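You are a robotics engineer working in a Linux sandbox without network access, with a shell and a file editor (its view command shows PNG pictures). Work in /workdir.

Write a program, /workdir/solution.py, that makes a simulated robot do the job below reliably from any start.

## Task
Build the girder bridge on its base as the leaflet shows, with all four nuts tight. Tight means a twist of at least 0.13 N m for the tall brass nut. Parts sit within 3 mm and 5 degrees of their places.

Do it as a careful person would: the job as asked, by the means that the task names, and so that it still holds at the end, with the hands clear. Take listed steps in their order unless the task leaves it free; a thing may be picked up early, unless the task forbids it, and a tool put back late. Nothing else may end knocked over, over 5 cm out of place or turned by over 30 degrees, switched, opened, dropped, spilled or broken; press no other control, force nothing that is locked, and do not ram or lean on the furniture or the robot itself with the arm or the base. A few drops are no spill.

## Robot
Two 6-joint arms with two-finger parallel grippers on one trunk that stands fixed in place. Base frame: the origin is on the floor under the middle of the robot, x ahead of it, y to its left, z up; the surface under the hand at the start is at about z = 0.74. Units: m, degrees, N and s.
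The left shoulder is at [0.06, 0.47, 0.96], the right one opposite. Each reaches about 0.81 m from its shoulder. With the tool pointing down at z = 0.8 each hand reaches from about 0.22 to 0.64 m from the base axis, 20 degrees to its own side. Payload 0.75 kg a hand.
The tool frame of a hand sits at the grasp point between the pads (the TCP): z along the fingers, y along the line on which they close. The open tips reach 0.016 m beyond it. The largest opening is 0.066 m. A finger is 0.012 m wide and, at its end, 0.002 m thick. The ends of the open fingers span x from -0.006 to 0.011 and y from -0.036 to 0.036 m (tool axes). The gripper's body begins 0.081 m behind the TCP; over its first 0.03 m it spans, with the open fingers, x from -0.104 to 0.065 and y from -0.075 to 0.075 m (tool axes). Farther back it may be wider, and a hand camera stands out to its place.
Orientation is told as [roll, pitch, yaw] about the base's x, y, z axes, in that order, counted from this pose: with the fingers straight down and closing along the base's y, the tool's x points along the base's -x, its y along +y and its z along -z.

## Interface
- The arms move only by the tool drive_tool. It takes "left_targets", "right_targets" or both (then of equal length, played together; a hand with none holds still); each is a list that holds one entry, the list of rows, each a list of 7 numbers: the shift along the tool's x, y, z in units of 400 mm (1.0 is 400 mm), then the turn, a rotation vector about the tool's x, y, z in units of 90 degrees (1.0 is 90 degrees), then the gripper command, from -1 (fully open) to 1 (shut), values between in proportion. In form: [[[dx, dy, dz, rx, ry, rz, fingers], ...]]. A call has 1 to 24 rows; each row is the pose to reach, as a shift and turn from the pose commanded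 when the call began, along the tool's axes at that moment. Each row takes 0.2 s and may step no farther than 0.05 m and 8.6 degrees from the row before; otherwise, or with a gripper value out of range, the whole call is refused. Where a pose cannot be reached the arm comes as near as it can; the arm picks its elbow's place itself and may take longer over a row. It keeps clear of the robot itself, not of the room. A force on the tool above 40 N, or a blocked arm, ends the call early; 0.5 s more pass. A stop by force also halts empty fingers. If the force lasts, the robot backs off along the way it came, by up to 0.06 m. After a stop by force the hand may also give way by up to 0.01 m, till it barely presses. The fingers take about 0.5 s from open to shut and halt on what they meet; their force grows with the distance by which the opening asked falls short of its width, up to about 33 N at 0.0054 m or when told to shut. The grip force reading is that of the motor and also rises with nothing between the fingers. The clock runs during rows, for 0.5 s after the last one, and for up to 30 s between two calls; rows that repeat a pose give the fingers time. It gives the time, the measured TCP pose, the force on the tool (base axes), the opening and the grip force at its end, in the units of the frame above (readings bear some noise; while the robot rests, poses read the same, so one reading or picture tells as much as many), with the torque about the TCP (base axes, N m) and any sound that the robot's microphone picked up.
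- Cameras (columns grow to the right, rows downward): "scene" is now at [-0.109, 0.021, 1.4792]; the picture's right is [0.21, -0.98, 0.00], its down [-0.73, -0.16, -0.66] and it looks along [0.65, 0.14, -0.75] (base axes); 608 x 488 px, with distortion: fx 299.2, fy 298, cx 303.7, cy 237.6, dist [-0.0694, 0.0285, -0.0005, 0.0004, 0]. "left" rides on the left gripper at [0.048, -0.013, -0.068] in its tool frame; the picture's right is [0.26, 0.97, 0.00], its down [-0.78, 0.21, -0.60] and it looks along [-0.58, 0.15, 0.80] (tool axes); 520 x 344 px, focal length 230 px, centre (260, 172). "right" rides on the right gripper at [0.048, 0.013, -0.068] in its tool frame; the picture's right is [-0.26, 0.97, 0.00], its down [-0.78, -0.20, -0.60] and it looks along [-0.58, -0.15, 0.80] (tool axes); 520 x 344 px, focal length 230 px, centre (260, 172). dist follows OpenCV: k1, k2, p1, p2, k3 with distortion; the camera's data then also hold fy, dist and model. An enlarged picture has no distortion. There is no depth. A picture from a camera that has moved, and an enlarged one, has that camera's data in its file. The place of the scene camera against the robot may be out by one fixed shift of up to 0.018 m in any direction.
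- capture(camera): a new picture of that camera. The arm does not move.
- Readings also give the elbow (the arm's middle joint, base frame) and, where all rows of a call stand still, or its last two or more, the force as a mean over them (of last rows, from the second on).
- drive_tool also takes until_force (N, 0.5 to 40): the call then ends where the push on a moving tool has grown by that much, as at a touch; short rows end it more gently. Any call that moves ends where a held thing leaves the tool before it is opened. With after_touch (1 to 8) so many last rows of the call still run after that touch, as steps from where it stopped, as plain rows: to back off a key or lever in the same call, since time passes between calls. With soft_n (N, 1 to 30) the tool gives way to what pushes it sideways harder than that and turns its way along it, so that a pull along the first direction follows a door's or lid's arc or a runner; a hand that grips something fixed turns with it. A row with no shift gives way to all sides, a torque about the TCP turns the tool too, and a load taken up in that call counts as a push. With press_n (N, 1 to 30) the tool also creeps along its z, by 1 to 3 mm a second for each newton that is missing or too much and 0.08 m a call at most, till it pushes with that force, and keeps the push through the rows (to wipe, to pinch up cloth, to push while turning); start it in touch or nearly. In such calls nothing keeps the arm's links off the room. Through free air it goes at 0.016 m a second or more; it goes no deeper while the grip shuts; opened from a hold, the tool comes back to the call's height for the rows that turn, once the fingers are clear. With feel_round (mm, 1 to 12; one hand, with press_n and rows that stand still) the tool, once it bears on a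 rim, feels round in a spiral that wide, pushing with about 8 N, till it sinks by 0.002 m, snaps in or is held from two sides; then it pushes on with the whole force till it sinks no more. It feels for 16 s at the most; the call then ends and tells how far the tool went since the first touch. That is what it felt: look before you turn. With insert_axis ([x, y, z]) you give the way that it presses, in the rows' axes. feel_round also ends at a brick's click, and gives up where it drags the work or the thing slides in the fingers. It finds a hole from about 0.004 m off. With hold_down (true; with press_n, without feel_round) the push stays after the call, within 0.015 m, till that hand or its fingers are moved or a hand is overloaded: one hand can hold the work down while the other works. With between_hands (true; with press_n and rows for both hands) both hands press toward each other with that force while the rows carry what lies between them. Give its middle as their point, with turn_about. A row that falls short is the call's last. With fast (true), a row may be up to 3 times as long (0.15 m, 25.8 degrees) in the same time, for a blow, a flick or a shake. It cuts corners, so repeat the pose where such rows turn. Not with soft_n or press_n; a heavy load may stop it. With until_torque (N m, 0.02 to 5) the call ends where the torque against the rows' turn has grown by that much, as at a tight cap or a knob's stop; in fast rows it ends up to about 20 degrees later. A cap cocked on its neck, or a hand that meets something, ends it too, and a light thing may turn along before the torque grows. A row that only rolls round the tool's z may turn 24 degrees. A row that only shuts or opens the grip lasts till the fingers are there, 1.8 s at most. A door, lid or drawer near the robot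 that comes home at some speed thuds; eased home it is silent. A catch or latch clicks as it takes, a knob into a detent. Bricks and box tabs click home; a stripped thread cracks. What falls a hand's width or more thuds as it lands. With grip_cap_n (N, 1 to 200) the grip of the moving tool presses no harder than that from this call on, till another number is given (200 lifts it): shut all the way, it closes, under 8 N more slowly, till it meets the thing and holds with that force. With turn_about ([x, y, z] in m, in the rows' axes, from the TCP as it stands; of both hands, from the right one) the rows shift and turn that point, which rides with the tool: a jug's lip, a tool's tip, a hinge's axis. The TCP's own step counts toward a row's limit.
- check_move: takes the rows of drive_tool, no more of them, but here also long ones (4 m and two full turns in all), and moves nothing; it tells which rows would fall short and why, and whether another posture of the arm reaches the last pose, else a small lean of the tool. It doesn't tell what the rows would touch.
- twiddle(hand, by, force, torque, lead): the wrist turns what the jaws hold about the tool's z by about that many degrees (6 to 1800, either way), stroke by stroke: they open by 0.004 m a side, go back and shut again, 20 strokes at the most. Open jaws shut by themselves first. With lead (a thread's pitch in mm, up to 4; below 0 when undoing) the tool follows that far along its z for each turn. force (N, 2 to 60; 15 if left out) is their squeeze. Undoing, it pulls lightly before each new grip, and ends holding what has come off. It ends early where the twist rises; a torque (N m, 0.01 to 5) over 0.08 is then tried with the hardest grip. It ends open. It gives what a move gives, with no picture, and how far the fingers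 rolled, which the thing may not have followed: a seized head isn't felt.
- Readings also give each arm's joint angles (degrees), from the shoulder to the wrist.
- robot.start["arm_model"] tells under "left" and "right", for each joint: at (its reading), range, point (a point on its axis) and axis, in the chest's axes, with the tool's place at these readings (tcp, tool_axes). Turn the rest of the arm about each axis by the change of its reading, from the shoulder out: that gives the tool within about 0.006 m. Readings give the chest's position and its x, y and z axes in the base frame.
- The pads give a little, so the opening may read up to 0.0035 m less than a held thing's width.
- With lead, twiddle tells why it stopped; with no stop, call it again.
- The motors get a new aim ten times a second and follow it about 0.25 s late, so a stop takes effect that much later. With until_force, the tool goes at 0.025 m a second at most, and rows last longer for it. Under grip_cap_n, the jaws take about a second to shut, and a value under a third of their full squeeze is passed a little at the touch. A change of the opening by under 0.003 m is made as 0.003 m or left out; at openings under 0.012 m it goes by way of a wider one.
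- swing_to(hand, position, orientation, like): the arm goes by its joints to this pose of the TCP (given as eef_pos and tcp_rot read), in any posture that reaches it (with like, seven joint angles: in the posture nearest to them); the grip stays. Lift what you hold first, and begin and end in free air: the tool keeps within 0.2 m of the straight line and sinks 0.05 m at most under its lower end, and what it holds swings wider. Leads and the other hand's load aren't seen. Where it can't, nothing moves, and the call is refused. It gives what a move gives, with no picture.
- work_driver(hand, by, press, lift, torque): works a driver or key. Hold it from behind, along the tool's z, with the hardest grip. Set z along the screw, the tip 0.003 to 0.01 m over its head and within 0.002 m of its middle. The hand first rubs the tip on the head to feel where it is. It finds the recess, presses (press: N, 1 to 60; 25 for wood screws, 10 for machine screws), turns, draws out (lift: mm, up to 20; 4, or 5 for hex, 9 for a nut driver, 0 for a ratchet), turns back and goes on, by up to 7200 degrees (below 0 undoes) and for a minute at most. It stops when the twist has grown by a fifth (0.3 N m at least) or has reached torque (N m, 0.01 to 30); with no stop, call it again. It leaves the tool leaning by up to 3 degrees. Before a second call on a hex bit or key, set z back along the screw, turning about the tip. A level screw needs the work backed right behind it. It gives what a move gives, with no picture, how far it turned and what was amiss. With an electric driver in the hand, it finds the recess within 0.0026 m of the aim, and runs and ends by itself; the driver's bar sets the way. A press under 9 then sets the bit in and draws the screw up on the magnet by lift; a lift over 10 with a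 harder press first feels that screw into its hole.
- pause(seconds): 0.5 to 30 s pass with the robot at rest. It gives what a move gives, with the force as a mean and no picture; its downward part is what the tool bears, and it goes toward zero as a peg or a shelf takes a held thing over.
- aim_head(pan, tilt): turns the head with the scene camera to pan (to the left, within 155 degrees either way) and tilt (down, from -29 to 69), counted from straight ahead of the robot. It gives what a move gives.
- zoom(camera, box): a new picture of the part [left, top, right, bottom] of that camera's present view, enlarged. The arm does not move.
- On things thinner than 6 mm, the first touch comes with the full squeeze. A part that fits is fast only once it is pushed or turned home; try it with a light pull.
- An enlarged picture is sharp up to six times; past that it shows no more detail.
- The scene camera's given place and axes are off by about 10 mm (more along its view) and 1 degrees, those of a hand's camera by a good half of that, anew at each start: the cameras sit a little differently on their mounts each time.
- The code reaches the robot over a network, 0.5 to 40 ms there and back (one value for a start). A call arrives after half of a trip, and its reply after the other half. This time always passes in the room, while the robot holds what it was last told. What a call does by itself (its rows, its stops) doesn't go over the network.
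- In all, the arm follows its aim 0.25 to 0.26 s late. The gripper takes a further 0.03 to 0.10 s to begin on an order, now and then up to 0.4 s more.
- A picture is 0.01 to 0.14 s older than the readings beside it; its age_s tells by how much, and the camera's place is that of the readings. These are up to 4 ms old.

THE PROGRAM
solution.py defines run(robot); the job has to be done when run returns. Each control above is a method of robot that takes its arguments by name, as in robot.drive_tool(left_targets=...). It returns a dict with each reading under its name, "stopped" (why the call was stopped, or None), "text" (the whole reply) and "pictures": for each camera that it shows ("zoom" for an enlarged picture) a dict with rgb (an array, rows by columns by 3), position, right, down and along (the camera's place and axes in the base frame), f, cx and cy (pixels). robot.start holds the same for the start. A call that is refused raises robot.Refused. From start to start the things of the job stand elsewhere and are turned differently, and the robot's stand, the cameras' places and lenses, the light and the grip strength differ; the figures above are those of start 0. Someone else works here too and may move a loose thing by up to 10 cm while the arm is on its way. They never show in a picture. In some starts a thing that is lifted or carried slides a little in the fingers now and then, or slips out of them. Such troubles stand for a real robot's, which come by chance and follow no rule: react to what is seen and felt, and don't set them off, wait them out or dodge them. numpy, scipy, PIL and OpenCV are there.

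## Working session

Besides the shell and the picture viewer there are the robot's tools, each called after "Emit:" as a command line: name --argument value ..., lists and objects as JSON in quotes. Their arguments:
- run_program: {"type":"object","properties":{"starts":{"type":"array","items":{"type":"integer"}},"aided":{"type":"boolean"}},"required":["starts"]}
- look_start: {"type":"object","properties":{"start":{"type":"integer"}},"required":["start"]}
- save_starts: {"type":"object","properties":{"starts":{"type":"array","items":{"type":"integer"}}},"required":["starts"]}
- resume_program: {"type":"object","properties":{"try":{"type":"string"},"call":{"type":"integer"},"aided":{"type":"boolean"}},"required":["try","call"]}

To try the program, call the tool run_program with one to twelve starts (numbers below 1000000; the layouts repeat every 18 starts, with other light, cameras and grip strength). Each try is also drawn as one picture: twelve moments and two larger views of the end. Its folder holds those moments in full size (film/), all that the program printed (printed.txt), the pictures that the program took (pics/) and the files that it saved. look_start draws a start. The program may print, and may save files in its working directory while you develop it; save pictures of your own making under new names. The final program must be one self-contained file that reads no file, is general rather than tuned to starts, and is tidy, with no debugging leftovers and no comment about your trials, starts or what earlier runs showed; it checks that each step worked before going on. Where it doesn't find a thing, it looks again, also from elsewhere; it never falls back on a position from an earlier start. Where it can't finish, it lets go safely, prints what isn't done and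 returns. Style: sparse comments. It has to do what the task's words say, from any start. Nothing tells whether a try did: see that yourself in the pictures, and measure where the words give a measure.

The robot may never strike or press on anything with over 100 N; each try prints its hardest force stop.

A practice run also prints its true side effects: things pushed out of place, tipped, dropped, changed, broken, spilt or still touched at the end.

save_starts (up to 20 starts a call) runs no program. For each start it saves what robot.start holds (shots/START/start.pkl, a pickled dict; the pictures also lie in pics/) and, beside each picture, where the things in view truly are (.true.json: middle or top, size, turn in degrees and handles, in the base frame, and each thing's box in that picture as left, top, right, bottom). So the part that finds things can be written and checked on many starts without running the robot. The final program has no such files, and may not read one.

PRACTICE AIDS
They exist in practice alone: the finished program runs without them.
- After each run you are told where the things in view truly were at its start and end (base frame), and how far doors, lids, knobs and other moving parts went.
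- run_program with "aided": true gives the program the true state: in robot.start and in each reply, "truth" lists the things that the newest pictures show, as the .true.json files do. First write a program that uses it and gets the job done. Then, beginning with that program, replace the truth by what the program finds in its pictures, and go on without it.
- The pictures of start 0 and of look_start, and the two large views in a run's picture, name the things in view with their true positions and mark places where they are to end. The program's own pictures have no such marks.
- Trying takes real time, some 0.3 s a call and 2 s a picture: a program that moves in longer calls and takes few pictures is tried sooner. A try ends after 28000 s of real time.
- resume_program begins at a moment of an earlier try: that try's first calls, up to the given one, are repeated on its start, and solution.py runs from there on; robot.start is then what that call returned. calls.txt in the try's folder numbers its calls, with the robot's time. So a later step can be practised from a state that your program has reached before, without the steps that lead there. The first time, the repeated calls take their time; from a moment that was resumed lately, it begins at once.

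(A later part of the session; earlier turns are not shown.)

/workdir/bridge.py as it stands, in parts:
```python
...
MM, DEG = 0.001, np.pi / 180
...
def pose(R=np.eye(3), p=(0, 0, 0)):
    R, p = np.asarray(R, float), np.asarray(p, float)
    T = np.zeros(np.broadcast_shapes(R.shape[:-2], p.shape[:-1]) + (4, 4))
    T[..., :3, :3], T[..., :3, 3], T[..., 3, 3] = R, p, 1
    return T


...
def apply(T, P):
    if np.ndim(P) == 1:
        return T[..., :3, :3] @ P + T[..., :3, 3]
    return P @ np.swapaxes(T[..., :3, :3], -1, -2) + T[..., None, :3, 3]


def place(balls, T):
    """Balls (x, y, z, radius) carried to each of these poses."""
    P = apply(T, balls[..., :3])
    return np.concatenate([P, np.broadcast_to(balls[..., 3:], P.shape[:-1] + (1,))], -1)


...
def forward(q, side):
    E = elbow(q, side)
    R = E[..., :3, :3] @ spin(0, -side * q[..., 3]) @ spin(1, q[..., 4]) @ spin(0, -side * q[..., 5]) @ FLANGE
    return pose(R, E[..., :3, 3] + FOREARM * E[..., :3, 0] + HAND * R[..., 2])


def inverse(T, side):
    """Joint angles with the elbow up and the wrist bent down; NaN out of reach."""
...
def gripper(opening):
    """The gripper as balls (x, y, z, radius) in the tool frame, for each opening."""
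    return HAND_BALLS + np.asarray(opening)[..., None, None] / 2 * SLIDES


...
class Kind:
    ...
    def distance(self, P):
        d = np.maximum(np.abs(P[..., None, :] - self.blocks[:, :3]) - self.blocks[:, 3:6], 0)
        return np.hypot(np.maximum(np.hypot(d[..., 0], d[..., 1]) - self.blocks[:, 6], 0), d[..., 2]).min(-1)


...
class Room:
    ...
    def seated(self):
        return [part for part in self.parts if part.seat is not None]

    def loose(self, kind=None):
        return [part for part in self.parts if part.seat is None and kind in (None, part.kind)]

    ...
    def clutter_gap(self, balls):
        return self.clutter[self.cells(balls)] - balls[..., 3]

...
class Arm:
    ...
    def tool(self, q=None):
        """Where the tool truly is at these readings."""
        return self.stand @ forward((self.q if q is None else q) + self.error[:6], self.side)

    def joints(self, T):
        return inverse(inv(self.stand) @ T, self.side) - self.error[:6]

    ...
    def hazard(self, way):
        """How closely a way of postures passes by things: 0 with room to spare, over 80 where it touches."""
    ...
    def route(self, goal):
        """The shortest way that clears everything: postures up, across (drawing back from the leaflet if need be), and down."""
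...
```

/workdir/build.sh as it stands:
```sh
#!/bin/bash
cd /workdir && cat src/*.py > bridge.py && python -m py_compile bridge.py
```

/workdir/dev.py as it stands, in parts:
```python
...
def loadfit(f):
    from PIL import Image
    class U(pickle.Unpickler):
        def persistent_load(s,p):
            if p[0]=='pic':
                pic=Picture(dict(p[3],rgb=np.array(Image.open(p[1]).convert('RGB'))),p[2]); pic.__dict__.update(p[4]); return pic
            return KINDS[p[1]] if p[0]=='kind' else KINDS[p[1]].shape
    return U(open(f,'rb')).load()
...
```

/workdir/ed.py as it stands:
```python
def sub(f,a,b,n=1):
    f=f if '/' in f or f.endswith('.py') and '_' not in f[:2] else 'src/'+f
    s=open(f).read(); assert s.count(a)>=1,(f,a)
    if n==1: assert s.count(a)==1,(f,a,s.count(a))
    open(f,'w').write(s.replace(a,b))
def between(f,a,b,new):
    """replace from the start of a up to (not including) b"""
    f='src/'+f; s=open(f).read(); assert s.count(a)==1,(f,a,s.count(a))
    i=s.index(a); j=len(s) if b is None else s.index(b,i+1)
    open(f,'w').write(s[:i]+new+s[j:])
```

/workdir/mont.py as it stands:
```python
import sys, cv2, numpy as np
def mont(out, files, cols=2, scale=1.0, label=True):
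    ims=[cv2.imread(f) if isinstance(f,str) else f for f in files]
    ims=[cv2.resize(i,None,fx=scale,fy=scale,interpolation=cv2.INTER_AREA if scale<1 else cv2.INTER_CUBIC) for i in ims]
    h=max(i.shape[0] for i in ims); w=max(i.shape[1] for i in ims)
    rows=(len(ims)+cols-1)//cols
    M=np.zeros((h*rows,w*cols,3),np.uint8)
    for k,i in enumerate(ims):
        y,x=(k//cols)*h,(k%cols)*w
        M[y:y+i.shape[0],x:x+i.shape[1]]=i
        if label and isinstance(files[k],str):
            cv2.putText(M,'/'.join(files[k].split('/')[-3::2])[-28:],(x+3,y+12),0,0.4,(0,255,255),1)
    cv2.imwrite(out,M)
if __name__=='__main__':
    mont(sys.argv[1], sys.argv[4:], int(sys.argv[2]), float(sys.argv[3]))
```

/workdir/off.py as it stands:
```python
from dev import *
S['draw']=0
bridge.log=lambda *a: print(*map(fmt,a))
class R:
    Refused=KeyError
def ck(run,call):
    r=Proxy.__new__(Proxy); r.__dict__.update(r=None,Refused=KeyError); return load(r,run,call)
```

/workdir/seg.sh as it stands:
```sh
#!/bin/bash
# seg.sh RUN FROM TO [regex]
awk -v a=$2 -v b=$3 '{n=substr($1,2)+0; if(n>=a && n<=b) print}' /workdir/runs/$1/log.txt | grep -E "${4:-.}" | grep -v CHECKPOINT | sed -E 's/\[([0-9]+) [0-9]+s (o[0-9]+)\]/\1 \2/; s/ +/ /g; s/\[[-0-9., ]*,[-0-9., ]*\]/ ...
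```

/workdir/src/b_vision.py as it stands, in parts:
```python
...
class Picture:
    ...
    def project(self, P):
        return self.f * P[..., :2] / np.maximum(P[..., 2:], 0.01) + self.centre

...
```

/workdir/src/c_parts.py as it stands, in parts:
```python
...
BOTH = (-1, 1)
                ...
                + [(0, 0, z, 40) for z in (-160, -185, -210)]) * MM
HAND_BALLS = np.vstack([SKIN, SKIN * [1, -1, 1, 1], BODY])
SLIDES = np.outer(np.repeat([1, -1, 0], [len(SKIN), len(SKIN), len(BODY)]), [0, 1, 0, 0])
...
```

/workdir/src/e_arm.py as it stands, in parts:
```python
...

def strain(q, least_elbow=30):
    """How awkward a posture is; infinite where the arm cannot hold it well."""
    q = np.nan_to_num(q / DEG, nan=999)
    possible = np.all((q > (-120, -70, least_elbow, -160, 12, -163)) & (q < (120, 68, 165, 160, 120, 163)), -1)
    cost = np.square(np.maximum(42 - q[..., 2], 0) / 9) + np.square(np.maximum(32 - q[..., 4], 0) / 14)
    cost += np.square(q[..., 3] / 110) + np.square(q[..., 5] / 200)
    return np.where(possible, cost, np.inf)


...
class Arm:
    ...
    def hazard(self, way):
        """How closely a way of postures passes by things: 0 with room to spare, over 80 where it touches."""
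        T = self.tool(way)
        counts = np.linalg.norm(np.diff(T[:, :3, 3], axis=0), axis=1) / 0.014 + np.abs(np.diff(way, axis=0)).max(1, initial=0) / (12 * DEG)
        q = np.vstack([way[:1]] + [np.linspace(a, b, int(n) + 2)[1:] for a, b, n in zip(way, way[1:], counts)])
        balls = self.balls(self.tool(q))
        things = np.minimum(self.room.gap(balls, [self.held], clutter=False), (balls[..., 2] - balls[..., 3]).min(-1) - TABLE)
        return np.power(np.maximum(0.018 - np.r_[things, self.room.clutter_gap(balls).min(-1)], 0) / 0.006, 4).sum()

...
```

```bash
cd /workdir && cat > e1.py <<'E'
from ed import *
between('e_arm.py',"def strain(q","    cost = np.square(np.maximum(42",'''def trunk_gap(q):
    """How far the hand keeps from the ledge at the front of the robot's trunk."""
    x, _, z, radius = np.moveaxis(place(HAND_CORNERS, forward(q, 1)), -1, 0)
    return (np.hypot(np.maximum(x - 0.15, 0), np.maximum(z - 0.92, 0)) - radius).min(-1)


def strain(q, least_elbow=30):
    """How awkward a posture is; infinite where the arm cannot hold it well."""
    q = np.nan_to_num(q / DEG, nan=999)
    possible = np.array(np.all((q > (-120, -70, least_elbow, -160, 12, -163)) & (q < (120, 68, 165, 160, 120, 163)), -1))
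    possible[possible] = trunk_gap(q[possible] * DEG) > 0.018
''')
sub('c_parts.py',"HAND_BALLS = np.vstack","HAND_CORNERS = np.array([(0, s * 58, -92, 26) for s in BOTH] + [(54, 0, -76, 20), (-90, 0, -128, 32), (0, 0, -195, 40)]) * MM\nHAND_BALLS = np.vstack")
sub('e_arm.py',"np.r_[things, self.room.clutter_gap(balls).min(-1)]","np.r_[things, self.room.clutter_gap(balls).min(-1), trunk_gap(q) - 0.005]")
E
python e1.py && ./build.sh; ./seg.sh 036_start9 895 925 'MOVE|locate|set down|found|TROUBLE|inspect'; echo; ./seg.sh 036_start16 1083 1090; echo;  ./seg.sh 036_start10 755 830 'MOVE|locate|found|TROUBLE'; echo; ./seg.sh 036_start11 590 632 'in |sink|check|pins|found|MOVE'; echo;  ./seg.sh 036_start1 575 620 ' in |sink|check|pins|found|MOVE'
```

```text
909 o323 TROUBLE there is no way to move a nut on bridge.py", line 1966, in step
918 o323 found nut 1.71 [616. -36.9 740. ] 1.00
918 o323 MOVE nut r lean -45 pad [0.7 0. 6.7] c 9.4=0.6+0.5 drop 0 [616. -36.9]->[ 490. -100. 740.] 
921 o326 locate nut 1.00 [-0. -0.6 0.1 -0. -0. -7.7]
923 o327 locate nut 1.00 [ 0. -0.4 0. 0. -0. -0.1]

1083 o389 survey [400.5 50.5] -98.81 missing 
1087 o389 set down 0.78 [-0.7 0.3 0.1 -0.1 0.3 -0. ]
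1090 o392 locate nut 0.97 [ 0.1 -1.3 0.6 -0. 0. 1. ]
1090 o392 TROUBLE there is no way to move a nut on bridge.py", line 1966, in step

756 o209 MOVE nut r lean 0 pad [-2.5 0. 2.5] c 0.9=0.0+0.9 drop 7 [ 594.5 -210.3]->[404. -76.3 846.7] SEAT
759 o212 locate nut 0.00 [ 0. 0. 0. 0. 0. -20.]
759 o212 TROUBLE the nut is not where it was ridge.py", line 1513, in grasp
772 o212 found nut 1.91 [ 670.5 -210.4 740. ] 1.00
772 o212 found nut 1.90 [ 548.5 -138.1 740. ] 1.00
772 o212 found nut 1.87 [648. -90.6 746.5] 0.00
772 o212 found nut 1.83 [678.8 141.8 740. ] 1.00
772 o212 MOVE nut r lean 0 pad [-2.5 0. 2.5] c 1.2=0.0+1.2 drop 7 [ 548.5 -138.1]->[479.5 -73.5 846.6] SEAT
775 o215 locate nut 0.98 [-0.2 -0.2 0.8 -0. 0. 5.9]
777 o216 locate nut 1.00 [ 0. -0. -0.2 -0. 0. -0.2]
820 o227 MOVE nut r lean -30 pad [0.5 0. 5.5] c 9.9=0.1+0.2 drop 0 [ 670.5 -210.4]->[340. 60. 740.] 
824 o230 locate nut 1.00 [ -0.4 -0.9 0.8 -0. -0. -39.2]
824 o230 MOVE nut r lean -15 pad [0.3 0. 4.1] c 9.9=0.9+0.2 drop 0 [ 670.1 -211.3]->[340. 20. 740.] 
827 o233 locate nut 1.00 [ 0.5 -0.1 0. -0. -0. -0.2]
829 o234 locate nut 1.00 [-0.5 0.1 -0.1 -0. -0. 0.1]

595 o233 sink 0.13 1.69 
598 o235 in 2.18 -10.28 53.22 0.75
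601 o235 sink -0.23 1.33 
604 o237 in 3.95 -63.70 -0.20 1.23
609 o239 check 0.93 [ 0.8 2.3 -3.1 -0.6 -0.7 -0.6]
609 o239 TROUBLE the truss does not sit right bridge.py", line 1675, in seat
618 o239 found tie 1.88 [585.5 334.8 740. ] 1.00
618 o239 found tie 1.87 [317.2 331.9 740. ] 1.00
618 o239 found tie 1.85 [331. 284.9 740. ] 1.00
618 o239 found tie 1.85 [456.9 384.3 740. ] 1.00
618 o239 found nut 1.85 [ 633.4 -233.9 740. ] 1.00
618 o239 found nut 1.84 [617.8 101.5 740. ] 1.00
618 o239 found nut 1.81 [ 500.2 -216.7 740. ] 1.00
618 o239 found nut 1.80 [ 585.2 -182.7 740. ] 1.00
623 o241 check 0.82 [-0.1 0.2 0.3 -0. -0.1 -0. ]
623 o241 MOVE tie l lean 0 pad [0. 0. 3.] c 0.1=0.0+0.1 drop 0 [456.9 384.3]->[351.5 72.5 845.1] SEAT

579 o212 sink 0.37 3.26 
582 o214 in 2.76 -10.79 52.71 0.38
586 o214 sink -1.25 3.53 
589 o216 in 3.43 -65.33 -1.83 0.99
594 o218 check 0.92 [ 1. 2.1 -2.4 -0.2 -0.5 -0.5]
594 o218 TROUBLE the truss does not sit right bridge.py", line 1675, in seat
603 o218 found tie 1.89 [393.1 271.8 740. ] 1.00
603 o218 found tie 1.87 [483. 177.4 740. ] 1.00
603 o218 found tie 1.86 [516.2 275. 740. ] 1.00
603 o218 found tie 1.82 [285.5 272. 740. ] 1.00
603 o218 found nut 1.90 [ 607.3 -313.8 740. ] 1.00
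603 o218 found nut 1.89 [ 502.9 -360. 740. ] 1.00
603 o218 found nut 1.89 [ 596.3 -354.8 740. ] 1.00
603 o218 found nut 1.86 [ 646.3 -378.6 740. ] 1.00
608 o220 check 0.81 [-0. 0.3 0.1 0.1 -0.1 -0.1]
608 o220 MOVE tie l lean 0 pad [0. 0. 3.] c 0.1=0.0+0.1 drop 0 [483. 177.4]->[377.3 3.6 845.1] SEAT
```

```bash
cd /workdir && ./seg.sh 036_start11 570 609 'MOVE|inspect|base|over True'; python mont.py v/a.png 1 1.0 runs/036_start11/o/237.jpg runs/036_start11/o/239.jpg
```

```text
571 o208 base 4 0.82 [-0. -0. 0. -0. -0. -0.] hand [-1.7 1.7 -1.9 0.3 0.8 0.1]
571 o209 inspect 0 0.92 411.50 [ 1.2 0.1 0.1 0.1 -0.5 0.1] hand [ 0.3 -0.3 -0. -0.2 -0.1 0. ] 11.70
571 o209 over True 0.31 1.06 0.19 [ 0.2 -0.2 0.2 0.1]  52.26
577 o210 base 4 0.83 [ 0.1 -0. 0. -0. -0. -0. ] hand [-1.4 1.7 -1.7 0.2 0.8 0. ]
577 o227 inspect 16 0.92 414.00 [-0.4 -0.1 -0.6 -0.7 4.8 -0. ] hand [ 0.3 -0.4 0.1 -0.2 -0.1 0. ] 11.70
585 o228 base 4 0.80 [-6.1 -1.1 0. -0. -0. 0.7] hand [-0.4 1.2 -1.9 0.1 0.5 0.2]
585 o229 inspect 0 0.93 413.00 [-0. -0.1 -0.5 -0.3 -0.9 -0.3] hand [-0.2 -0.3 0.1 -0.1 0.1 0.1] 11.70
585 o229 over True 7.66 2.87 1.08 [7.1 2.8 7.1 0.9]  59.76
589 o230 base 4 0.82 [ 0. 0. 0. -0. -0. 0.] hand [-1.2 1.9 -1.7 0.2 0.7 0.1]
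589 o231 inspect 0 0.93 415.50 [ 0.1 0. 0.3 0. 0.2 -0. ] hand [ 0.2 -0.5 0.1 -0.2 -0.1 0. ] 11.70
589 o231 over True 1.43 -0.82 0.35 [-0. 0.8 -0. 1.4]  61.05
593 o232 base 4 0.81 [-0.1 -0. 0. -0. -0. 0. ] hand [-1.3 1.6 -1.8 0.2 0.8 0. ]
593 o233 inspect 0 0.94 414.00 [ 0. -0. -0.1 0. -0. 0.1] hand [ 0.3 -0.6 0.1 -0.2 -0.1 0. ] 11.70
593 o233 over True 0.21 0.88 0.17 [0.1 0.2 0.1 0.2]  61.84
598 o234 base 4 0.82 [ 0. -0. 0. -0. -0. -0.] hand [-1.3 1.6 -1.3 0.2 0.8 0.1]
598 o235 inspect 0 0.92 410.50 [ 0. 0.1 -0. 0. 0.8 0.4] hand [ 0.3 -0.4 0. -0.2 -0.1 0.1] 11.70
604 o236 base 4 0.82 [-0. -0. 0. -0. -0. 0.] hand [-0.6 1.8 -0.4 0.4 0.6 0.5]
604 o237 inspect 0 0.88 247.00 [-0.2 0. -0.1 0.9 -1.4 -0.1] hand [ 0.3 0.1 -0.3 -0.1 -0.1 -0. ] 11.70
609 o238 base 4 0.82 [ 0. 0. 0. -0. -0. -0.] hand [-1.4 0.9 -0.7 -0.4 1. 0.2]
```

View /workdir/v/a.png

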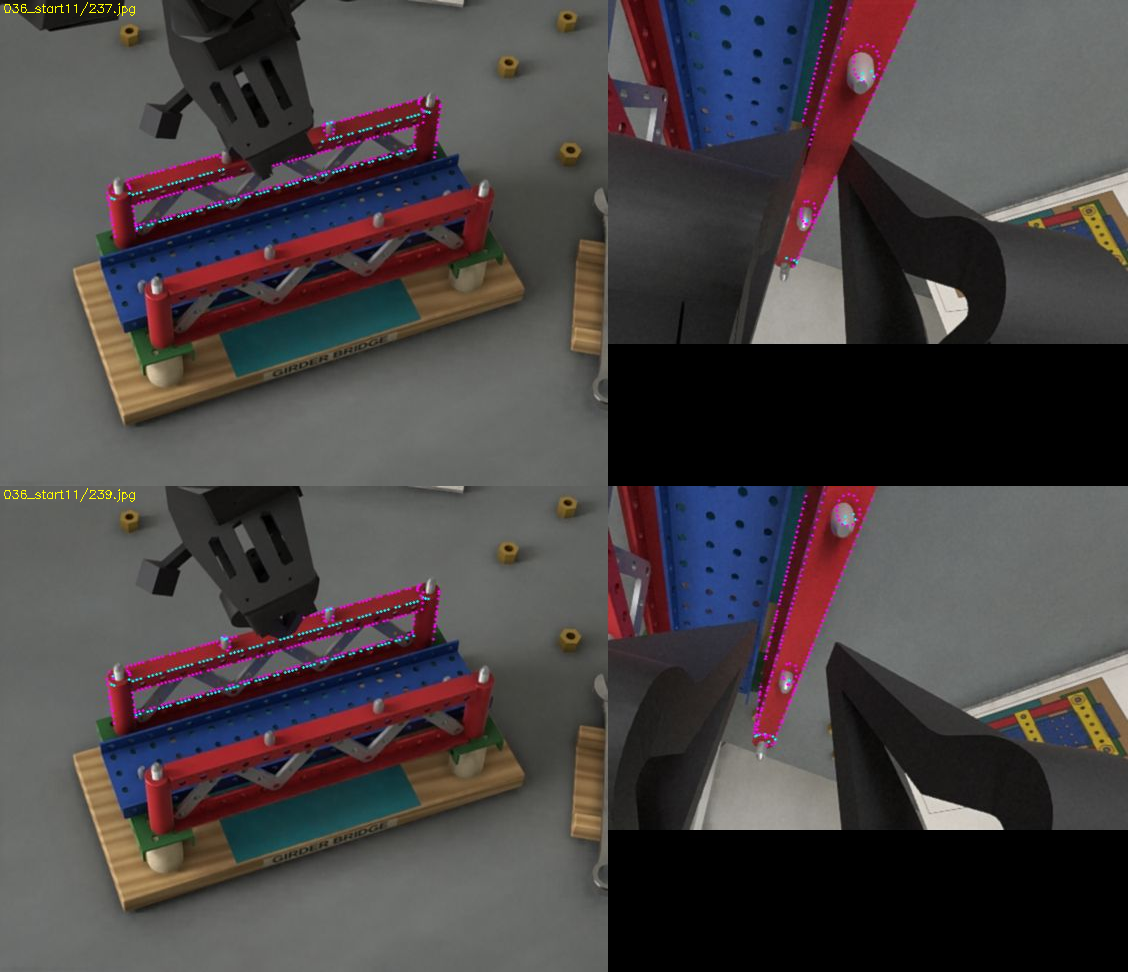

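```bash
cd /workdir && ./seg.sh 036_start10 600 1172 'MOVE|check| in |PUSH' | cut -c1-125; python - <<'E'
import cv2,glob
print(sorted(glob.glob('/workdir/runs/036_start10/film/*'))[-4:])
E
```

```text
606 o161 in 0.95 -11.30 0.20 0.33
609 o163 in 0.96 -11.30 0.20 0.28
614 o165 check 0.95 [ 0.7 0.3 0.3 0.8 -0.2 0.1]
614 o165 MOVE tie l lean 0 pad [0. 0. 3.] c 0.2=0.1+0.1 drop 0 [544. 321.2]->[437.1 60.7 845.1] SEAT
641 o173 in 0.47 -8.33 0.67 0.16
646 o175 check 0.98 [ 0.3 -0.4 0.7 0.6 -0.1 -0. ]
646 o175 MOVE tie l lean 22 pad [0. 0. 5.3] c 1.1=0.1+0.4 drop 0 [366.2 325.9]->[439.6 -7.1 845.1] SEAT
679 o184 in 0.35 -8.13 0.87 1.00
684 o186 check 0.99 [ 0.3 0. 0.5 0.5 -0.6 -0. ]
684 o186 MOVE tie l lean -45 pad [ 0. -8.8 7.7] c 12.2=0.8+0.6 drop 0 [383.1 424.8]->[625. 0. 740.] 
711 o193 MOVE tie r lean -38 pad [0. 0. 6.7] c 2.3=0.0+0.4 drop 0 [622. -5.2]->[441.9 -75. 845.1] SEAT
743 o205 in 0.74 -10.02 1.48 0.51
751 o207 in 1.00 -10.07 1.43 0.62
756 o209 check 0.89 [-0.1 0.2 1. -0.2 -0.4 0.2]
756 o209 MOVE nut r lean 0 pad [-2.5 0. 2.5] c 0.9=0.0+0.9 drop 7 [ 594.5 -210.3]->[404. -76.3 846.7] SEAT
759 o212 TROUBLE the nut is not where it was ridge.py", line 1513, in grasp
772 o212 MOVE nut r lean 0 pad [-2.5 0. 2.5] c 1.2=0.0+1.2 drop 7 [ 548.5 -138.1]->[479.5 -73.5 846.6] SEAT
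799 o223 in 0.35 -3.48 6.52 0.02
820 o227 check 0.96 [ -0.2 -0.1 5.8 0.2 0.6 -28.2]
820 o227 MOVE nut r lean -30 pad [0.5 0. 5.5] c 9.9=0.1+0.2 drop 0 [ 670.5 -210.4]->[340. 60. 740.] 
824 o230 MOVE nut r lean -15 pad [0.3 0. 4.1] c 9.9=0.9+0.2 drop 0 [ 670.1 -211.3]->[340. 20. 740.] 
848 o241 MOVE nut l lean 0 pad [-2.5 0. 2.5] c 3.2=2.3+0.9 drop 7 [341.7 18.5]->[397. 126.8 846.7] SEAT
875 o268 in 0.26 -3.74 6.26 0.37
898 o272 check 0.78 [ -0.5 -0.2 5.4 0.2 -0.8 -119.2]
898 o272 MOVE nut r lean 45 pad [0. 0. 6.7] c 9.8=0.3+0.2 drop 0 [652.9 -81.9]->[340. -20. 740.] 
903 o275 TROUBLE the nut is not where it was ridge.py", line 1513, in grasp
916 o275 MOVE nut l lean 45 pad [0. 0. 6.7] c 8.8=0.4+0.3 drop 0 [680.4 137.3]->[580. 200. 740.] 
919 o278 TROUBLE the nut is not where it was ridge.py", line 1513, in grasp
932 o278 MOVE nut r lean -30 pad [0.5 0. 5.5] c 9.0=0.7+0.4 drop 0 [652.2 -87.1]->[340. -40. 740.] 
935 o281 MOVE nut r lean -30 pad [0.5 0. 5.5] c 8.9=0.7+0.4 drop 0 [652.3 -88. ]->[340. -40. 740.] 
956 o290 MOVE nut l lean 0 pad [-2.5 0. 2.5] c 1.5=0.3+1.2 drop 7 [341.7 -40.9]->[472.8 129.6 846.6] SEAT
984 o302 in 0.10 -3.20 6.80 0.27
1007 o306 check 0.96 [ -0.4 -0.2 5.5 0.3 -0.4 -113. ]
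1007 o306 MOVE nut l lean -45 pad [0. 0. 6.7] c 15.1=1.1+0.5 drop 0 [678.7 141.7]->[340. 60. 740.] 
1031 o316 MOVE nut r lean 0 pad [-2.5 0. 2.5] c 5.6=2.0+3.6 drop 7 [341.1 62.5]->[404. -76. 846.6] SEAT
1066 o346 in 0.34 -3.94 6.06 0.39
1087 o350 check 0.86 [ 0.2 -0. 5.7 0.5 1. -22.4]
1100 o350 PUSH right [437.9 27.6] [507.9 29.8] [574.7 77.4] -1.58
1121 o352 PUSH left [508.3 28.3] [578.2 32.6] [574.7 77.4] -3.26
1148 o354 PUSH right [583.5 28.9] [589.1 78.6] [574.7 77.4] 6.62
['/workdir/runs/036_start10/film/08_951s.png', '/workdir/runs/036_start10/film/09_1119s.png', '/workdir/runs/036_start10/film/10_1384s.png', '/workdir/runs/036_start10/film/11_1559s.png']
```

```bash
cd /workdir && python - <<'E'
import cv2
from mont import mont
ims=[]
for n in (208,224,269,303,347,351,352,354,356):
    im=cv2.imread(f'runs/036_start10/o/{n}.jpg')[60:420,40:580].copy(); cv2.putText(im,str(n),(5,20),0,0.7,(0,0,0),2); ims.append(im)
mont('v/a.png',ims,3,0.75)
E
```

```text
(no output)
```

View /workdir/v/a.png

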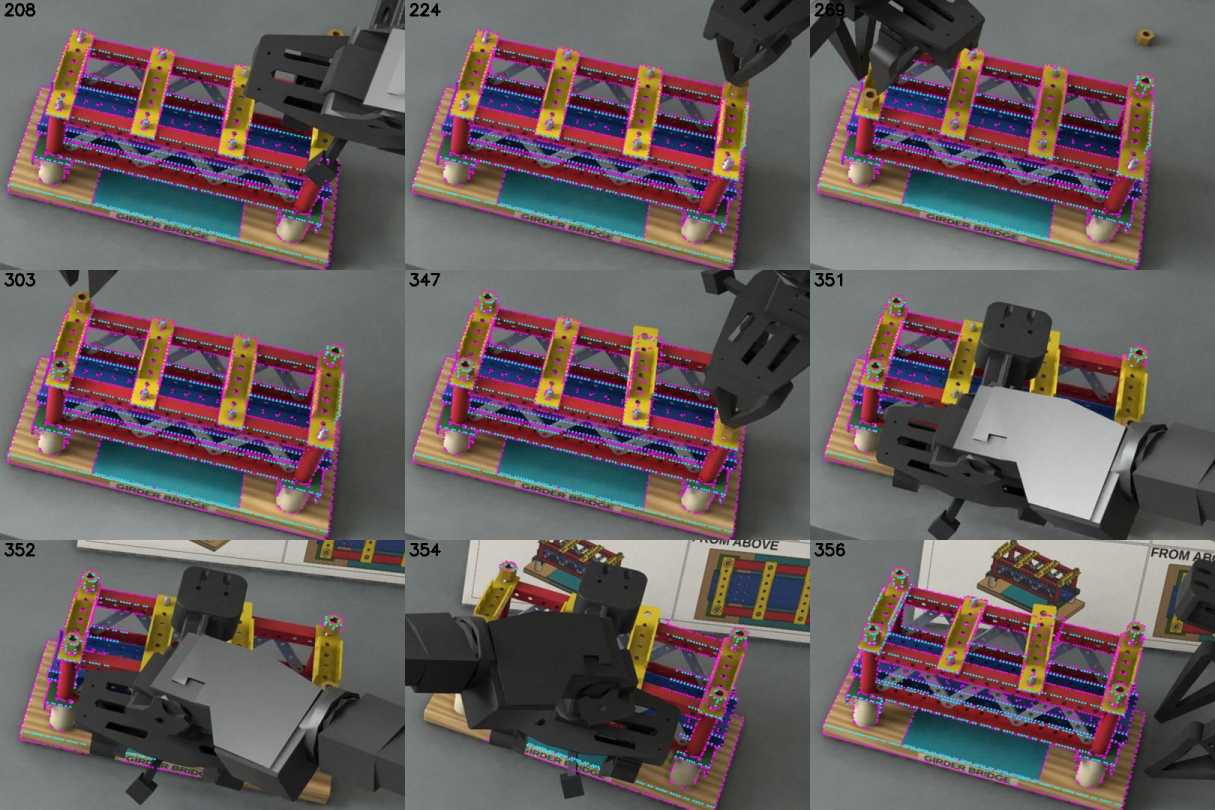

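```bash
cd /workdir && ./seg.sh 036_start10 1007 1056 | grep -v 'over False' | cut -c1-120; python - <<'E'
import cv2,os
from mont import mont
fs=sorted(int(f[:-4]) for f in os.listdir('runs/036_start10/p'))
ims=[]
for n in fs:
    if 1010<n<1050:
        im=cv2.imread(f'runs/036_start10/p/{n}.png')
        if im.shape[1]>600: cv2.putText(im,str(n),(5,30),0,1,(0,0,255),2); ims.append(im)
mont('v/a.png',ims,3,0.6)
E
```

```text
1007 o303 base 4 0.80 [ 0. -0.1 0. -0. 0. -0. ] hand [ 0.4 -0.2 1.2 0.1 0.2 0.1]
1007 o306 check 0.96 [ -0.4 -0.2 5.5 0.3 -0.4 -113. ]
1007 o306 MOVE nut l lean -45 pad [0. 0. 6.7] c 15.1=1.1+0.5 drop 0 [678.7 141.7]->[340. 60. 740.] 
1011 o309 locate nut 1.00 [ 1.2 0.4 0.9 0. 0. -2.4]
1011 o309 align 6.86 [ 7.3 -6.5 4.4 -1.2 0.8 -1.8] 57.09
1013 o310 locate nut 1.00 [-0.1 0.1 0. 0. 0. 0.1]
1013 o310 align 1.76 [ 1.7 -1.5 0.4 0.1 0.4 0.2] 55.13
1015 o311 locate nut 1.00 [-0.1 -0. 0.2 0. 0. -0.1]
1015 o311 align 0.99 [-0.2 -0.9 0.4 0. -0.1 0.2] 55.04
1016 o311 down [ 0.6 -0.9 0. 0.1 0.1 0.1] [-0.9 -0.2 -0.4]
1017 o311 width 13.70 15.00 33.20
1020 o312 inspect 0 0.89 106.50 [-0.6 0.1 -0.2 0.1 -0.1 0.1] hand [ 0.3 -0.7 0.6 -0. -0. -0. ] 13.70
1025 o313 inspect 0 1.00 87.50 [ 0. 0.1 0.1 -0.4 -0.2 -0. ] hand [0. 0. 0. 0. 0. 0.] 13.70
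1028 o313 set down 1.58 [-0.8 1.9 1.3 0.6 0.6 -0. ]
1031 o316 locate nut 1.00 [ 0.6 0.5 1.1 -0. 0. 0. ]
1031 o316 MOVE nut r lean 0 pad [-2.5 0. 2.5] c 5.6=2.0+3.6 drop 7 [341.1 62.5]->[404. -76. 846.6] SEAT
1036 o319 locate nut 1.00 [-0.3 0.4 0.2 0. 0. 0.2]
1036 o319 align 2.61 [-0.2 -2.6 1.4 0.1 0.1 0.2] 41.42
1038 o320 locate nut 1.00 [ 0.1 0.3 -0.1 0. 0. -0.1]
1038 o320 align 2.09 [ 0.9 -1.9 2.6 0.4 0.4 0.2] 40.31
1040 o321 locate nut 1.00 [ 0.1 -0.2 -0.2 0. 0. -0. ]
1040 o321 align 2.22 [-2. 0.9 -1.4 -0.3 -0.3 -0. ] 40.10
1042 o322 locate nut 1.00 [ 0. -0.2 0.1 0. 0. 0. ]
1042 o322 align 2.25 [ 1.4 -1.7 3.2 0.4 0.5 0.1] 40.52
1044 o323 locate nut 1.00 [-0.1 0.2 0. 0. 0. -0. ]
1044 o323 align 1.55 [-1.1 1.1 -1.6 -0.3 -0.4 0.2] 40.86
1045 o323 down [-1.5 1. -0.9 -0.4 -0.5 0.2] [0.9 1.4 0.9]
1046 o323 width 11.90 13.00 33.50
1049 o324 inspect 0 0.92 73.00 [-0.1 0.1 0.1 0.2 0.1 0.2] hand [ 0.3 -0.4 0.1 0. 0. -0. ] 11.90
1055 o325 base 4 0.74 [-0.6 0.1 0. -0. -0. -0. ] hand [ 0.7 0.2 1.5 0.3 0.3 -0. ]
1055 o326 inspect 0 1.00 73.50 [ 0. -0. -0. 0.1 -0.1 0. ] hand [0. 0. 0. 0. 0. 0.] 11.90
```

View /workdir/v/a.png

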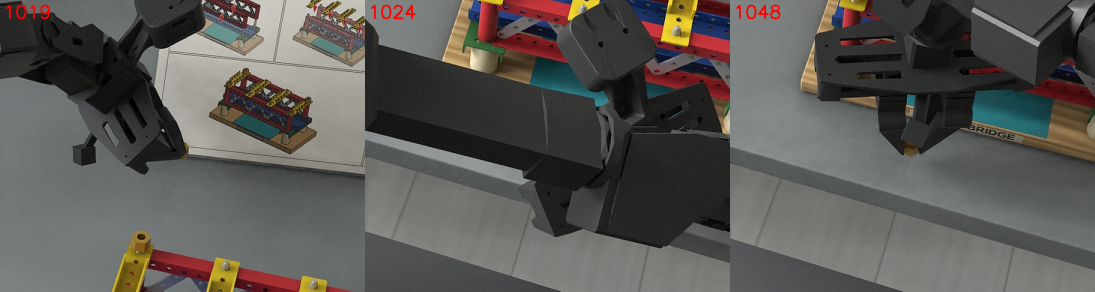

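```bash
cd /workdir && cat > t36.py <<'E'
from off import *
from mont import mont
def show(run,n):
    v,b,sc,p,fr,se=loadfit(f'runs/{run}/o/{n}.pkl')
    pic,(cam,)=v[0]; tool=sc[0][1][0]
    im=np.uint8(np.clip(255*(pic.rgb/255)**0.55,0,255))[...,::-1].copy()
    B=place(BODY,inv(cam)@tool); uv=pic.project(B[:,:3])
    for (u,w),bb in zip(uv,B): cv2.circle(im,(int(u),int(w)),int(bb[3]*pic.f/bb[2]),(255,0,255),1)
    return im,tool
if __name__=='__main__':
    ims=[show('036_start10',n)[0] for n in (313,351,354,312)]
    mont('v/a.png',ims,2,0.85)
    j=ck('036_start10',1031); room=j.room
    T=show('036_start10',313)[1]; a=j.arms[0]
    print(a.joints(T)/DEG, [room.gap(place(gripper(0.029),up(z)@T),room.loose(),clutter=False)*1e3 for z in (0,-0.01)])
    for a,goal in ((a,inverse(pose(DOWN, (0.27, 0.47, 1.04)), 1)),):
        r=a.route(goal); print([len(x) for x in r],r[1]/DEG,a.hazard(r[1]),a.gap(a.tool(r[0]))*1e3)
E
python t36.py
```

```text
[ 71.5  64.1  51.2 -35.3  93.2 131.1] [np.float64(23.54317344725132), np.float64(23.24291691184044)]
[4, 2, 1] [[ 71.6  56.5  50.8 -36.   99.3 127.2]
 [ -0.  -28.4 120.8  -0.   87.6  -0. ]] 0.04790003206021121 [18.3 30.  30.  30. ]
```

View /workdir/v/a.png

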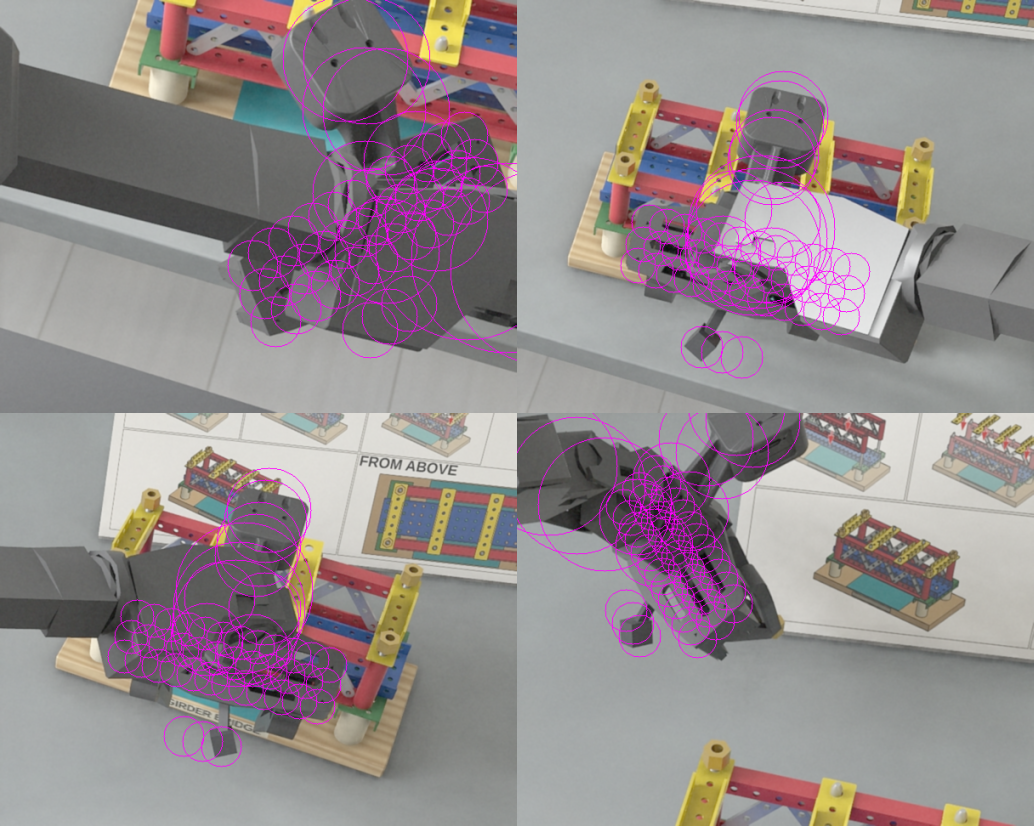

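```bash
cd /workdir && python - <<'E'
from off import *
j=ck('036_start10',1031); room=j.room; a=j.arms[1]
v,b,sc,p,fr,se=loadfit('runs/036_start10/o/324.pkl'); T=sc[0][1][0]
v,b,sc,p,fr,se=loadfit('runs/036_start10/o/326.pkl'); T2=sc[0][1][0]
v,b,sc,p,fr,se=loadfit('runs/036_start10/o/319.pkl'); T0=sc[0][1][0]
def gaps(T,op):
    B=place(gripper(op),T); r=[]
    for t in [room.base]+room.seated():
        d=t.kind.distance(apply(inv(t.at),B[...,:3].reshape(-1,3)))-B[...,3].ravel(); r.append((round(d.min()*1e3),t.kind.name,int(t.at[1,3]*1e3),(gripper(op)[d.argmin()%len(HAND_BALLS)]*1e3).round().tolist()))
    return sorted(r)[:2]
print(a.joints(T)/DEG,a.joints(T2)/DEG)
for z in (0,-0.012,-0.025): print(z,gaps(up(z)@T,0.027))
for q0,q1,op in ((a.q,a.joints(up(0.012)@T0),0.027),(a.joints(T),a.joints(T2),0.012)):
    a.q=q0; a.opening=op; r=a.route(q1); print([len(x) for x in r],r[1]/DEG,a.hazard(r[1]))
    for w in r: print('  ',gaps(a.tool(np.vstack([np.linspace(x,y,30) for x,y in zip(w,w[1:])]+[w])),op))
a=j.arms[0]
v,b,sc,p,fr,se=loadfit('runs/036_start10/o/312.pkl'); T=sc[0][1][0]
v,b,sc,p,fr,se=loadfit('runs/036_start10/o/313.pkl'); T2=sc[0][1][0]
for q0,q1,op in ((a.q,inverse(pose(DOWN, (0.27, 0.47, 1.04)), 1),0.029),(a.joints(T),a.joints(up(0.012)@T2),0.013)):
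    a.q=q0; a.opening=op; r=a.route(q1); print([len(x) for x in r],r[1]/DEG,a.hazard(r[1]))
    for w in r: print('  ',gaps(a.tool(np.vstack([np.linspace(x,y,30) for x,y in zip(w,w[1:])]+[w])),op))
E
```

```text
[63.  63.2 39.1  0.1 77.1 40.9] [  49.3   33.6   71.8    0.8   72.8 -102.8]
0 [(12, 'truss', 25, [-26.0, -40.0, -52.0, 1.0]), (16, 'tie', -6, [-15.0, -66.0, -92.0, 12.0])]
-0.012 [(6, 'tie', -6, [-15.0, -66.0, -92.0, 12.0]), (8, 'tie', 128, [-90.0, 0.0, -122.0, 28.0])]
-0.025 [(-2, 'tie', 128, [-90.0, 0.0, -122.0, 28.0]), (1, 'truss', 25, [-65.0, 0.0, -122.0, 28.0])]
[1, 4, 2] [[  0.6 -28.5 119.9  -0.   87.5   0.7]
 [  0.6 -28.5 119.9  -0.   87.5   0.7]
 [ 67.3  53.2  53.4   0.2  72.1  45.1]
 [ 62.7  59.9  40.3   0.2  78.5  40.6]] 0.060431583080188554
   [(415, 'tie', -74, [-4.0, 16.0, 16.0, 0.0]), (419, 'base', 26, [-6.0, 18.0, 9.0, 0.0])]
   [(15, 'truss', 25, [-23.0, -37.0, -44.0, 1.0]), (16, 'tie', 60, [-23.0, -31.0, -44.0, 1.0])]
   [(11, 'truss', 25, [-26.0, -40.0, -52.0, 1.0]), (13, 'tie', 60, [-26.0, -27.0, -52.0, 1.0])]
[3, 4, 1] [[  63.    60.3   37.     0.1   82.    40.9]
 [  63.    60.3   37.     0.1   82.    40.9]
 [  53.9   27.5   82.3    0.8   68.4  -98.3]
 [  49.3   33.6   71.8    0.8   72.8 -102.8]] 0.0
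   [(13, 'tie', 60, [-26.0, -32.0, -52.0, 1.0]), (15, 'truss', 25, [-26.0, -32.0, -52.0, 1.0])]
   [(19, 'tie', 60, [-17.0, -23.0, -26.0, 1.0]), (21, 'truss', 25, [-14.0, -20.0, -17.0, 1.0])]
   [(24, 'base', 26, [2.0, 6.0, 16.0, 0.0]), (25, 'tie', -74, [8.0, -8.0, 16.0, 0.0])]
[4, 2, 1] [[ 71.6  56.5  50.8 -36.   99.3 127.2]
 [ -0.  -28.4 120.8  -0.   87.6  -0. ]] 0.04790003206021121
   [(30, 'base', 26, [2.0, -16.0, 16.0, 0.0]), (31, 'tie', -6, [-15.0, -66.0, -92.0, 12.0])]
   [(15, 'tie', 60, [8.0, -16.0, 16.0, 0.0]), (17, 'truss', 25, [2.0, -16.0, 16.0, 0.0])]
   [(385, 'nut', 127, [-4.0, -18.0, 13.0, 0.0]), (388, 'tie', 128, [-4.0, -16.0, 16.0, 0.0])]
[10, 2, 10] [[ 22.7  48.2  43.1  28.2  49.9 -40.8]
 [ 71.5  49.7  41.8 -38.8 112.2 116.3]] 0.0
   [(88, 'tie', 128, [15.0, -66.0, -92.0, 12.0]), (91, 'truss', 28, [15.0, -66.0, -92.0, 12.0])]
   [(33, 'tie', 60, [8.0, -8.0, 16.0, 0.0]), (35, 'truss', 28, [8.0, 6.0, 16.0, 0.0])]
   [(28, 'tie', -6, [-15.0, -66.0, -92.0, 12.0]), (30, 'truss', 25, [-15.0, -66.0, -92.0, 12.0])]
```

```bash
cd /workdir && ./seg.sh 036_start17 595 672 | grep -vE 'found (nut)|align' | cut -c1-170; ./seg.sh 036_start1 80 102 | grep -vE 'found (nut|tie|truss|deck|gir)'| cut -c1-190; python mont.py v/a.png 2 0.6 runs/036_start17/o/{195,196,198,207}.jpg
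```

```text
599 o173 sink 1.34 8.08 
602 o174 base 4 0.83 [ 0.4 -0. 0. -0. -0. 0. ] hand [-0.4 -0.6 0.5 -0.1 -0.4 0. ]
602 o175 inspect 0 0.92 254.50 [-0. 0. 0.1 -0.1 0.3 -0. ] hand [-0.1 0.3 -0.1 0. 0. 0. ] 17.70
602 o175 in 0.83 -8.01 0.99 0.46
607 o176 base 4 0.84 [-0.1 -0.1 0. -0. -0. -0. ] hand [-0.1 -0.2 0.6 0. -0.3 0. ]
607 o177 check 0.92 [ 0.6 -0.4 0.7 0.4 -0.2 -0.2]
607 o177 MOVE tie l lean 30 pad [0. 0. 6.] c 2.0=0.4+0.4 drop 0 [478. 274.6]->[454. -44.8 845.1] SEAT
611 o178 locate tie 0.99 [ 0.1 -0.3 0.2 -0. 0. 0. ]
613 o179 locate tie 0.99 [-0.1 -0.1 -0.3 -0. 0. -0. ]
614 o179 down [ 1. 1.4 -0.5 -0.2 0.3 0.3] [-1.2 -0.8 0.9]
615 o179 width 17.70 19.05 33.30
618 o196 inspect 16 0.48 68.00 [-7.4 -1.5 14.7 -3.8 -5.1 -0.2] hand [ 1.7 -5.1 -4.1 0.2 0.1 -0.1] 19.10
619 o196 !! drive_tool stopped in row 1 (left hand): the held thing left the tool; the commanded pose is now the measured one ['stopped in r
619 o196 TROUBLE the tie has slipped out of the fingers bridge.py", line 908, in drive
632 o196 on pins tie 0.00 -44.50 [ 0. 0. 0. 0. 0. -0.]
632 o196 on pins tie 0.00 -44.00 [ 0. 0.1 0.1 -0. 0. 0. ]
632 o196 found tie 1.88 [486.7 275.3 740. ] 1.00
632 o196 found tie 1.80 [551.4 221. 752. ] -1.00
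632 o196 survey [454.5 -11. ] -91.33 missing 
632 o196 MOVE tie l lean -30 pad [0. 0. 6.] c 3.4=1.2+1.0 drop 0 [486.7 275.3]->[453.8 -44.9 845.1] SEAT
635 o197 locate tie 0.89 [ 0.5 -0.9 -0.2 0. -0.1 0.1]
637 o198 locate tie 0.94 [-0.1 -0. 0.1 -0. -0.1 -0. ]
638 o198 down [ 0.3 -0.9 -0.6 0.2 0.2 -0.2] [-0.9 0.3 0.4]
639 o198 width 17.70 19.05 32.80
642 o199 inspect 0 0.96 309.50 [-0.3 0.1 -0.2 -0.8 -0.2 0.5] hand [ 1. -0.2 -0.6 -0.1 -0.1 -0. ] 17.70
648 o200 base 4 0.79 [-0.3 0.2 0. -0. 0. 0.1] hand [ 0.1 0.4 0.4 0.2 -0.3 -0. ]
648 o201 inspect 0 0.95 237.50 [ 0.2 -0.1 -0.3 0.2 0.3 -0.1] hand [-0.6 -0.3 -0.1 -0. 0. -0. ] 17.70
649 o201 over False 1.61 -1.89 0.27 [-1.6 0.3 -1.6 -0.3]  42.25
650 o201 over False 0.59 0.54 0.25 [ 0.5 -0.2 0.5 -0.2]  40.54
653 o202 base 4 0.74 [ 0. 0.1 0. -0. 0. 0. ] hand [ 0.1 0.3 0.9 0.1 -0.3 -0. ]
653 o203 inspect 0 0.97 230.00 [-0. 0. -0.1 0.1 -0.1 -0. ] hand [-0.4 -0.2 -0.1 -0. 0. -0. ] 17.70
653 o203 over True 0.63 -0.00 0.24 [ 0.6 0.1 0.6 -0.1]  40.60
654 o203 sink 0.84 1.19 
657 o204 base 4 0.74 [ 0.2 -0.2 0. -0. 0. -0. ] hand [ 0.3 0. 0.7 0.1 -0.1 -0.1]
657 o205 inspect 0 0.96 208.50 [ 0. -0. -0. -0.1 0. 0.1] hand [-0.4 -0.1 -0.1 -0. -0. -0. ] 17.70
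657 o205 in 1.14 -8.31 0.69 0.34
662 o206 base 4 0.79 [-0.2 0.3 0. -0. 0. -0. ] hand [ 0. 0.3 0.8 0.2 -0.3 -0. ]
662 o207 check 0.98 [ 0.8 -0.4 0.8 0.3 -0.2 -0.4]
662 o207 TROUBLE there is no way to move a tie on bridge.py", line 1966, in step
671 o207 on pins tie 0.00 -44.00 [ 0. 0.1 -0. -0. 0. 0. ]
671 o207 found tie 1.80 [551.3 221. 752. ] -1.00
671 o207 survey [454.7 -11.1] -91.30 missing 
671 o207 TROUBLE there is no way to move a tie on bridge.py", line 1966, in step
80 o1 locate pier 0.97 [-0.1 -0.2 1.1 0.1 -0. -0. ]
80 o1 align 0.64 [ 1. -0.3 0.9 0.2 -0.1 0.1] 78.07
82 o1 down [ 0.4 1.2 -0.6 -0.2 0. 0.2] [-0. 1.3 0.4]
83 o1 width 19.50 22.00 32.80
86 o2 inspect 0 0.94 123.00 [-0.1 -0.4 0.2 0.2 0.2 -0.6] hand [ 1. -0.4 0.4 0. 0. -0. ] 19.50
87 o2 !! drive_tool stopped in row 6 (left hand): the held thing left the tool; the commanded pose is now the measured one ['stopped in row 
87 o2 TROUBLE the pier has slipped out of the fingers bridge.py", line 908, in drive
100 o2 on pins pier 0.32 2.00 [-0.6 -0. 48.3 -2.6 -1.4 -0. ]
100 o2 on pins pier 0.30 4.50 [-0.2 0.1 73.3 -1.3 -1. 0. ]
100 o2 on pins pier 0.21 -6.50 [ 0.6 -0. 9.3 -0.8 1.6 -0. ]
100 o2 on pins pier 0.33 -4.00 [ 0. 0. 0.1 -0. -0.1 0. ]
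100 o2 found pier 1.96 [634.1 159.1 740. ] 1.00
100 o2 found pier 1.96 [673.3 263.3 740. ] 1.00
100 o2 found pier 1.96 [635. 61.4 740. ] 1.00
100 o2 found pier 1.89 [570.5 183.1 751. ] 0.00
100 o2 survey [ 543.5 -134.4] -85.84 missing 
100 o2 MOVE pier l lean -30 pad [ 1. 0. 22.] c 1.9=0.0+0.7 drop 0 [634.1 159.1]->[498.1 -35.8 755.6] SEAT
```

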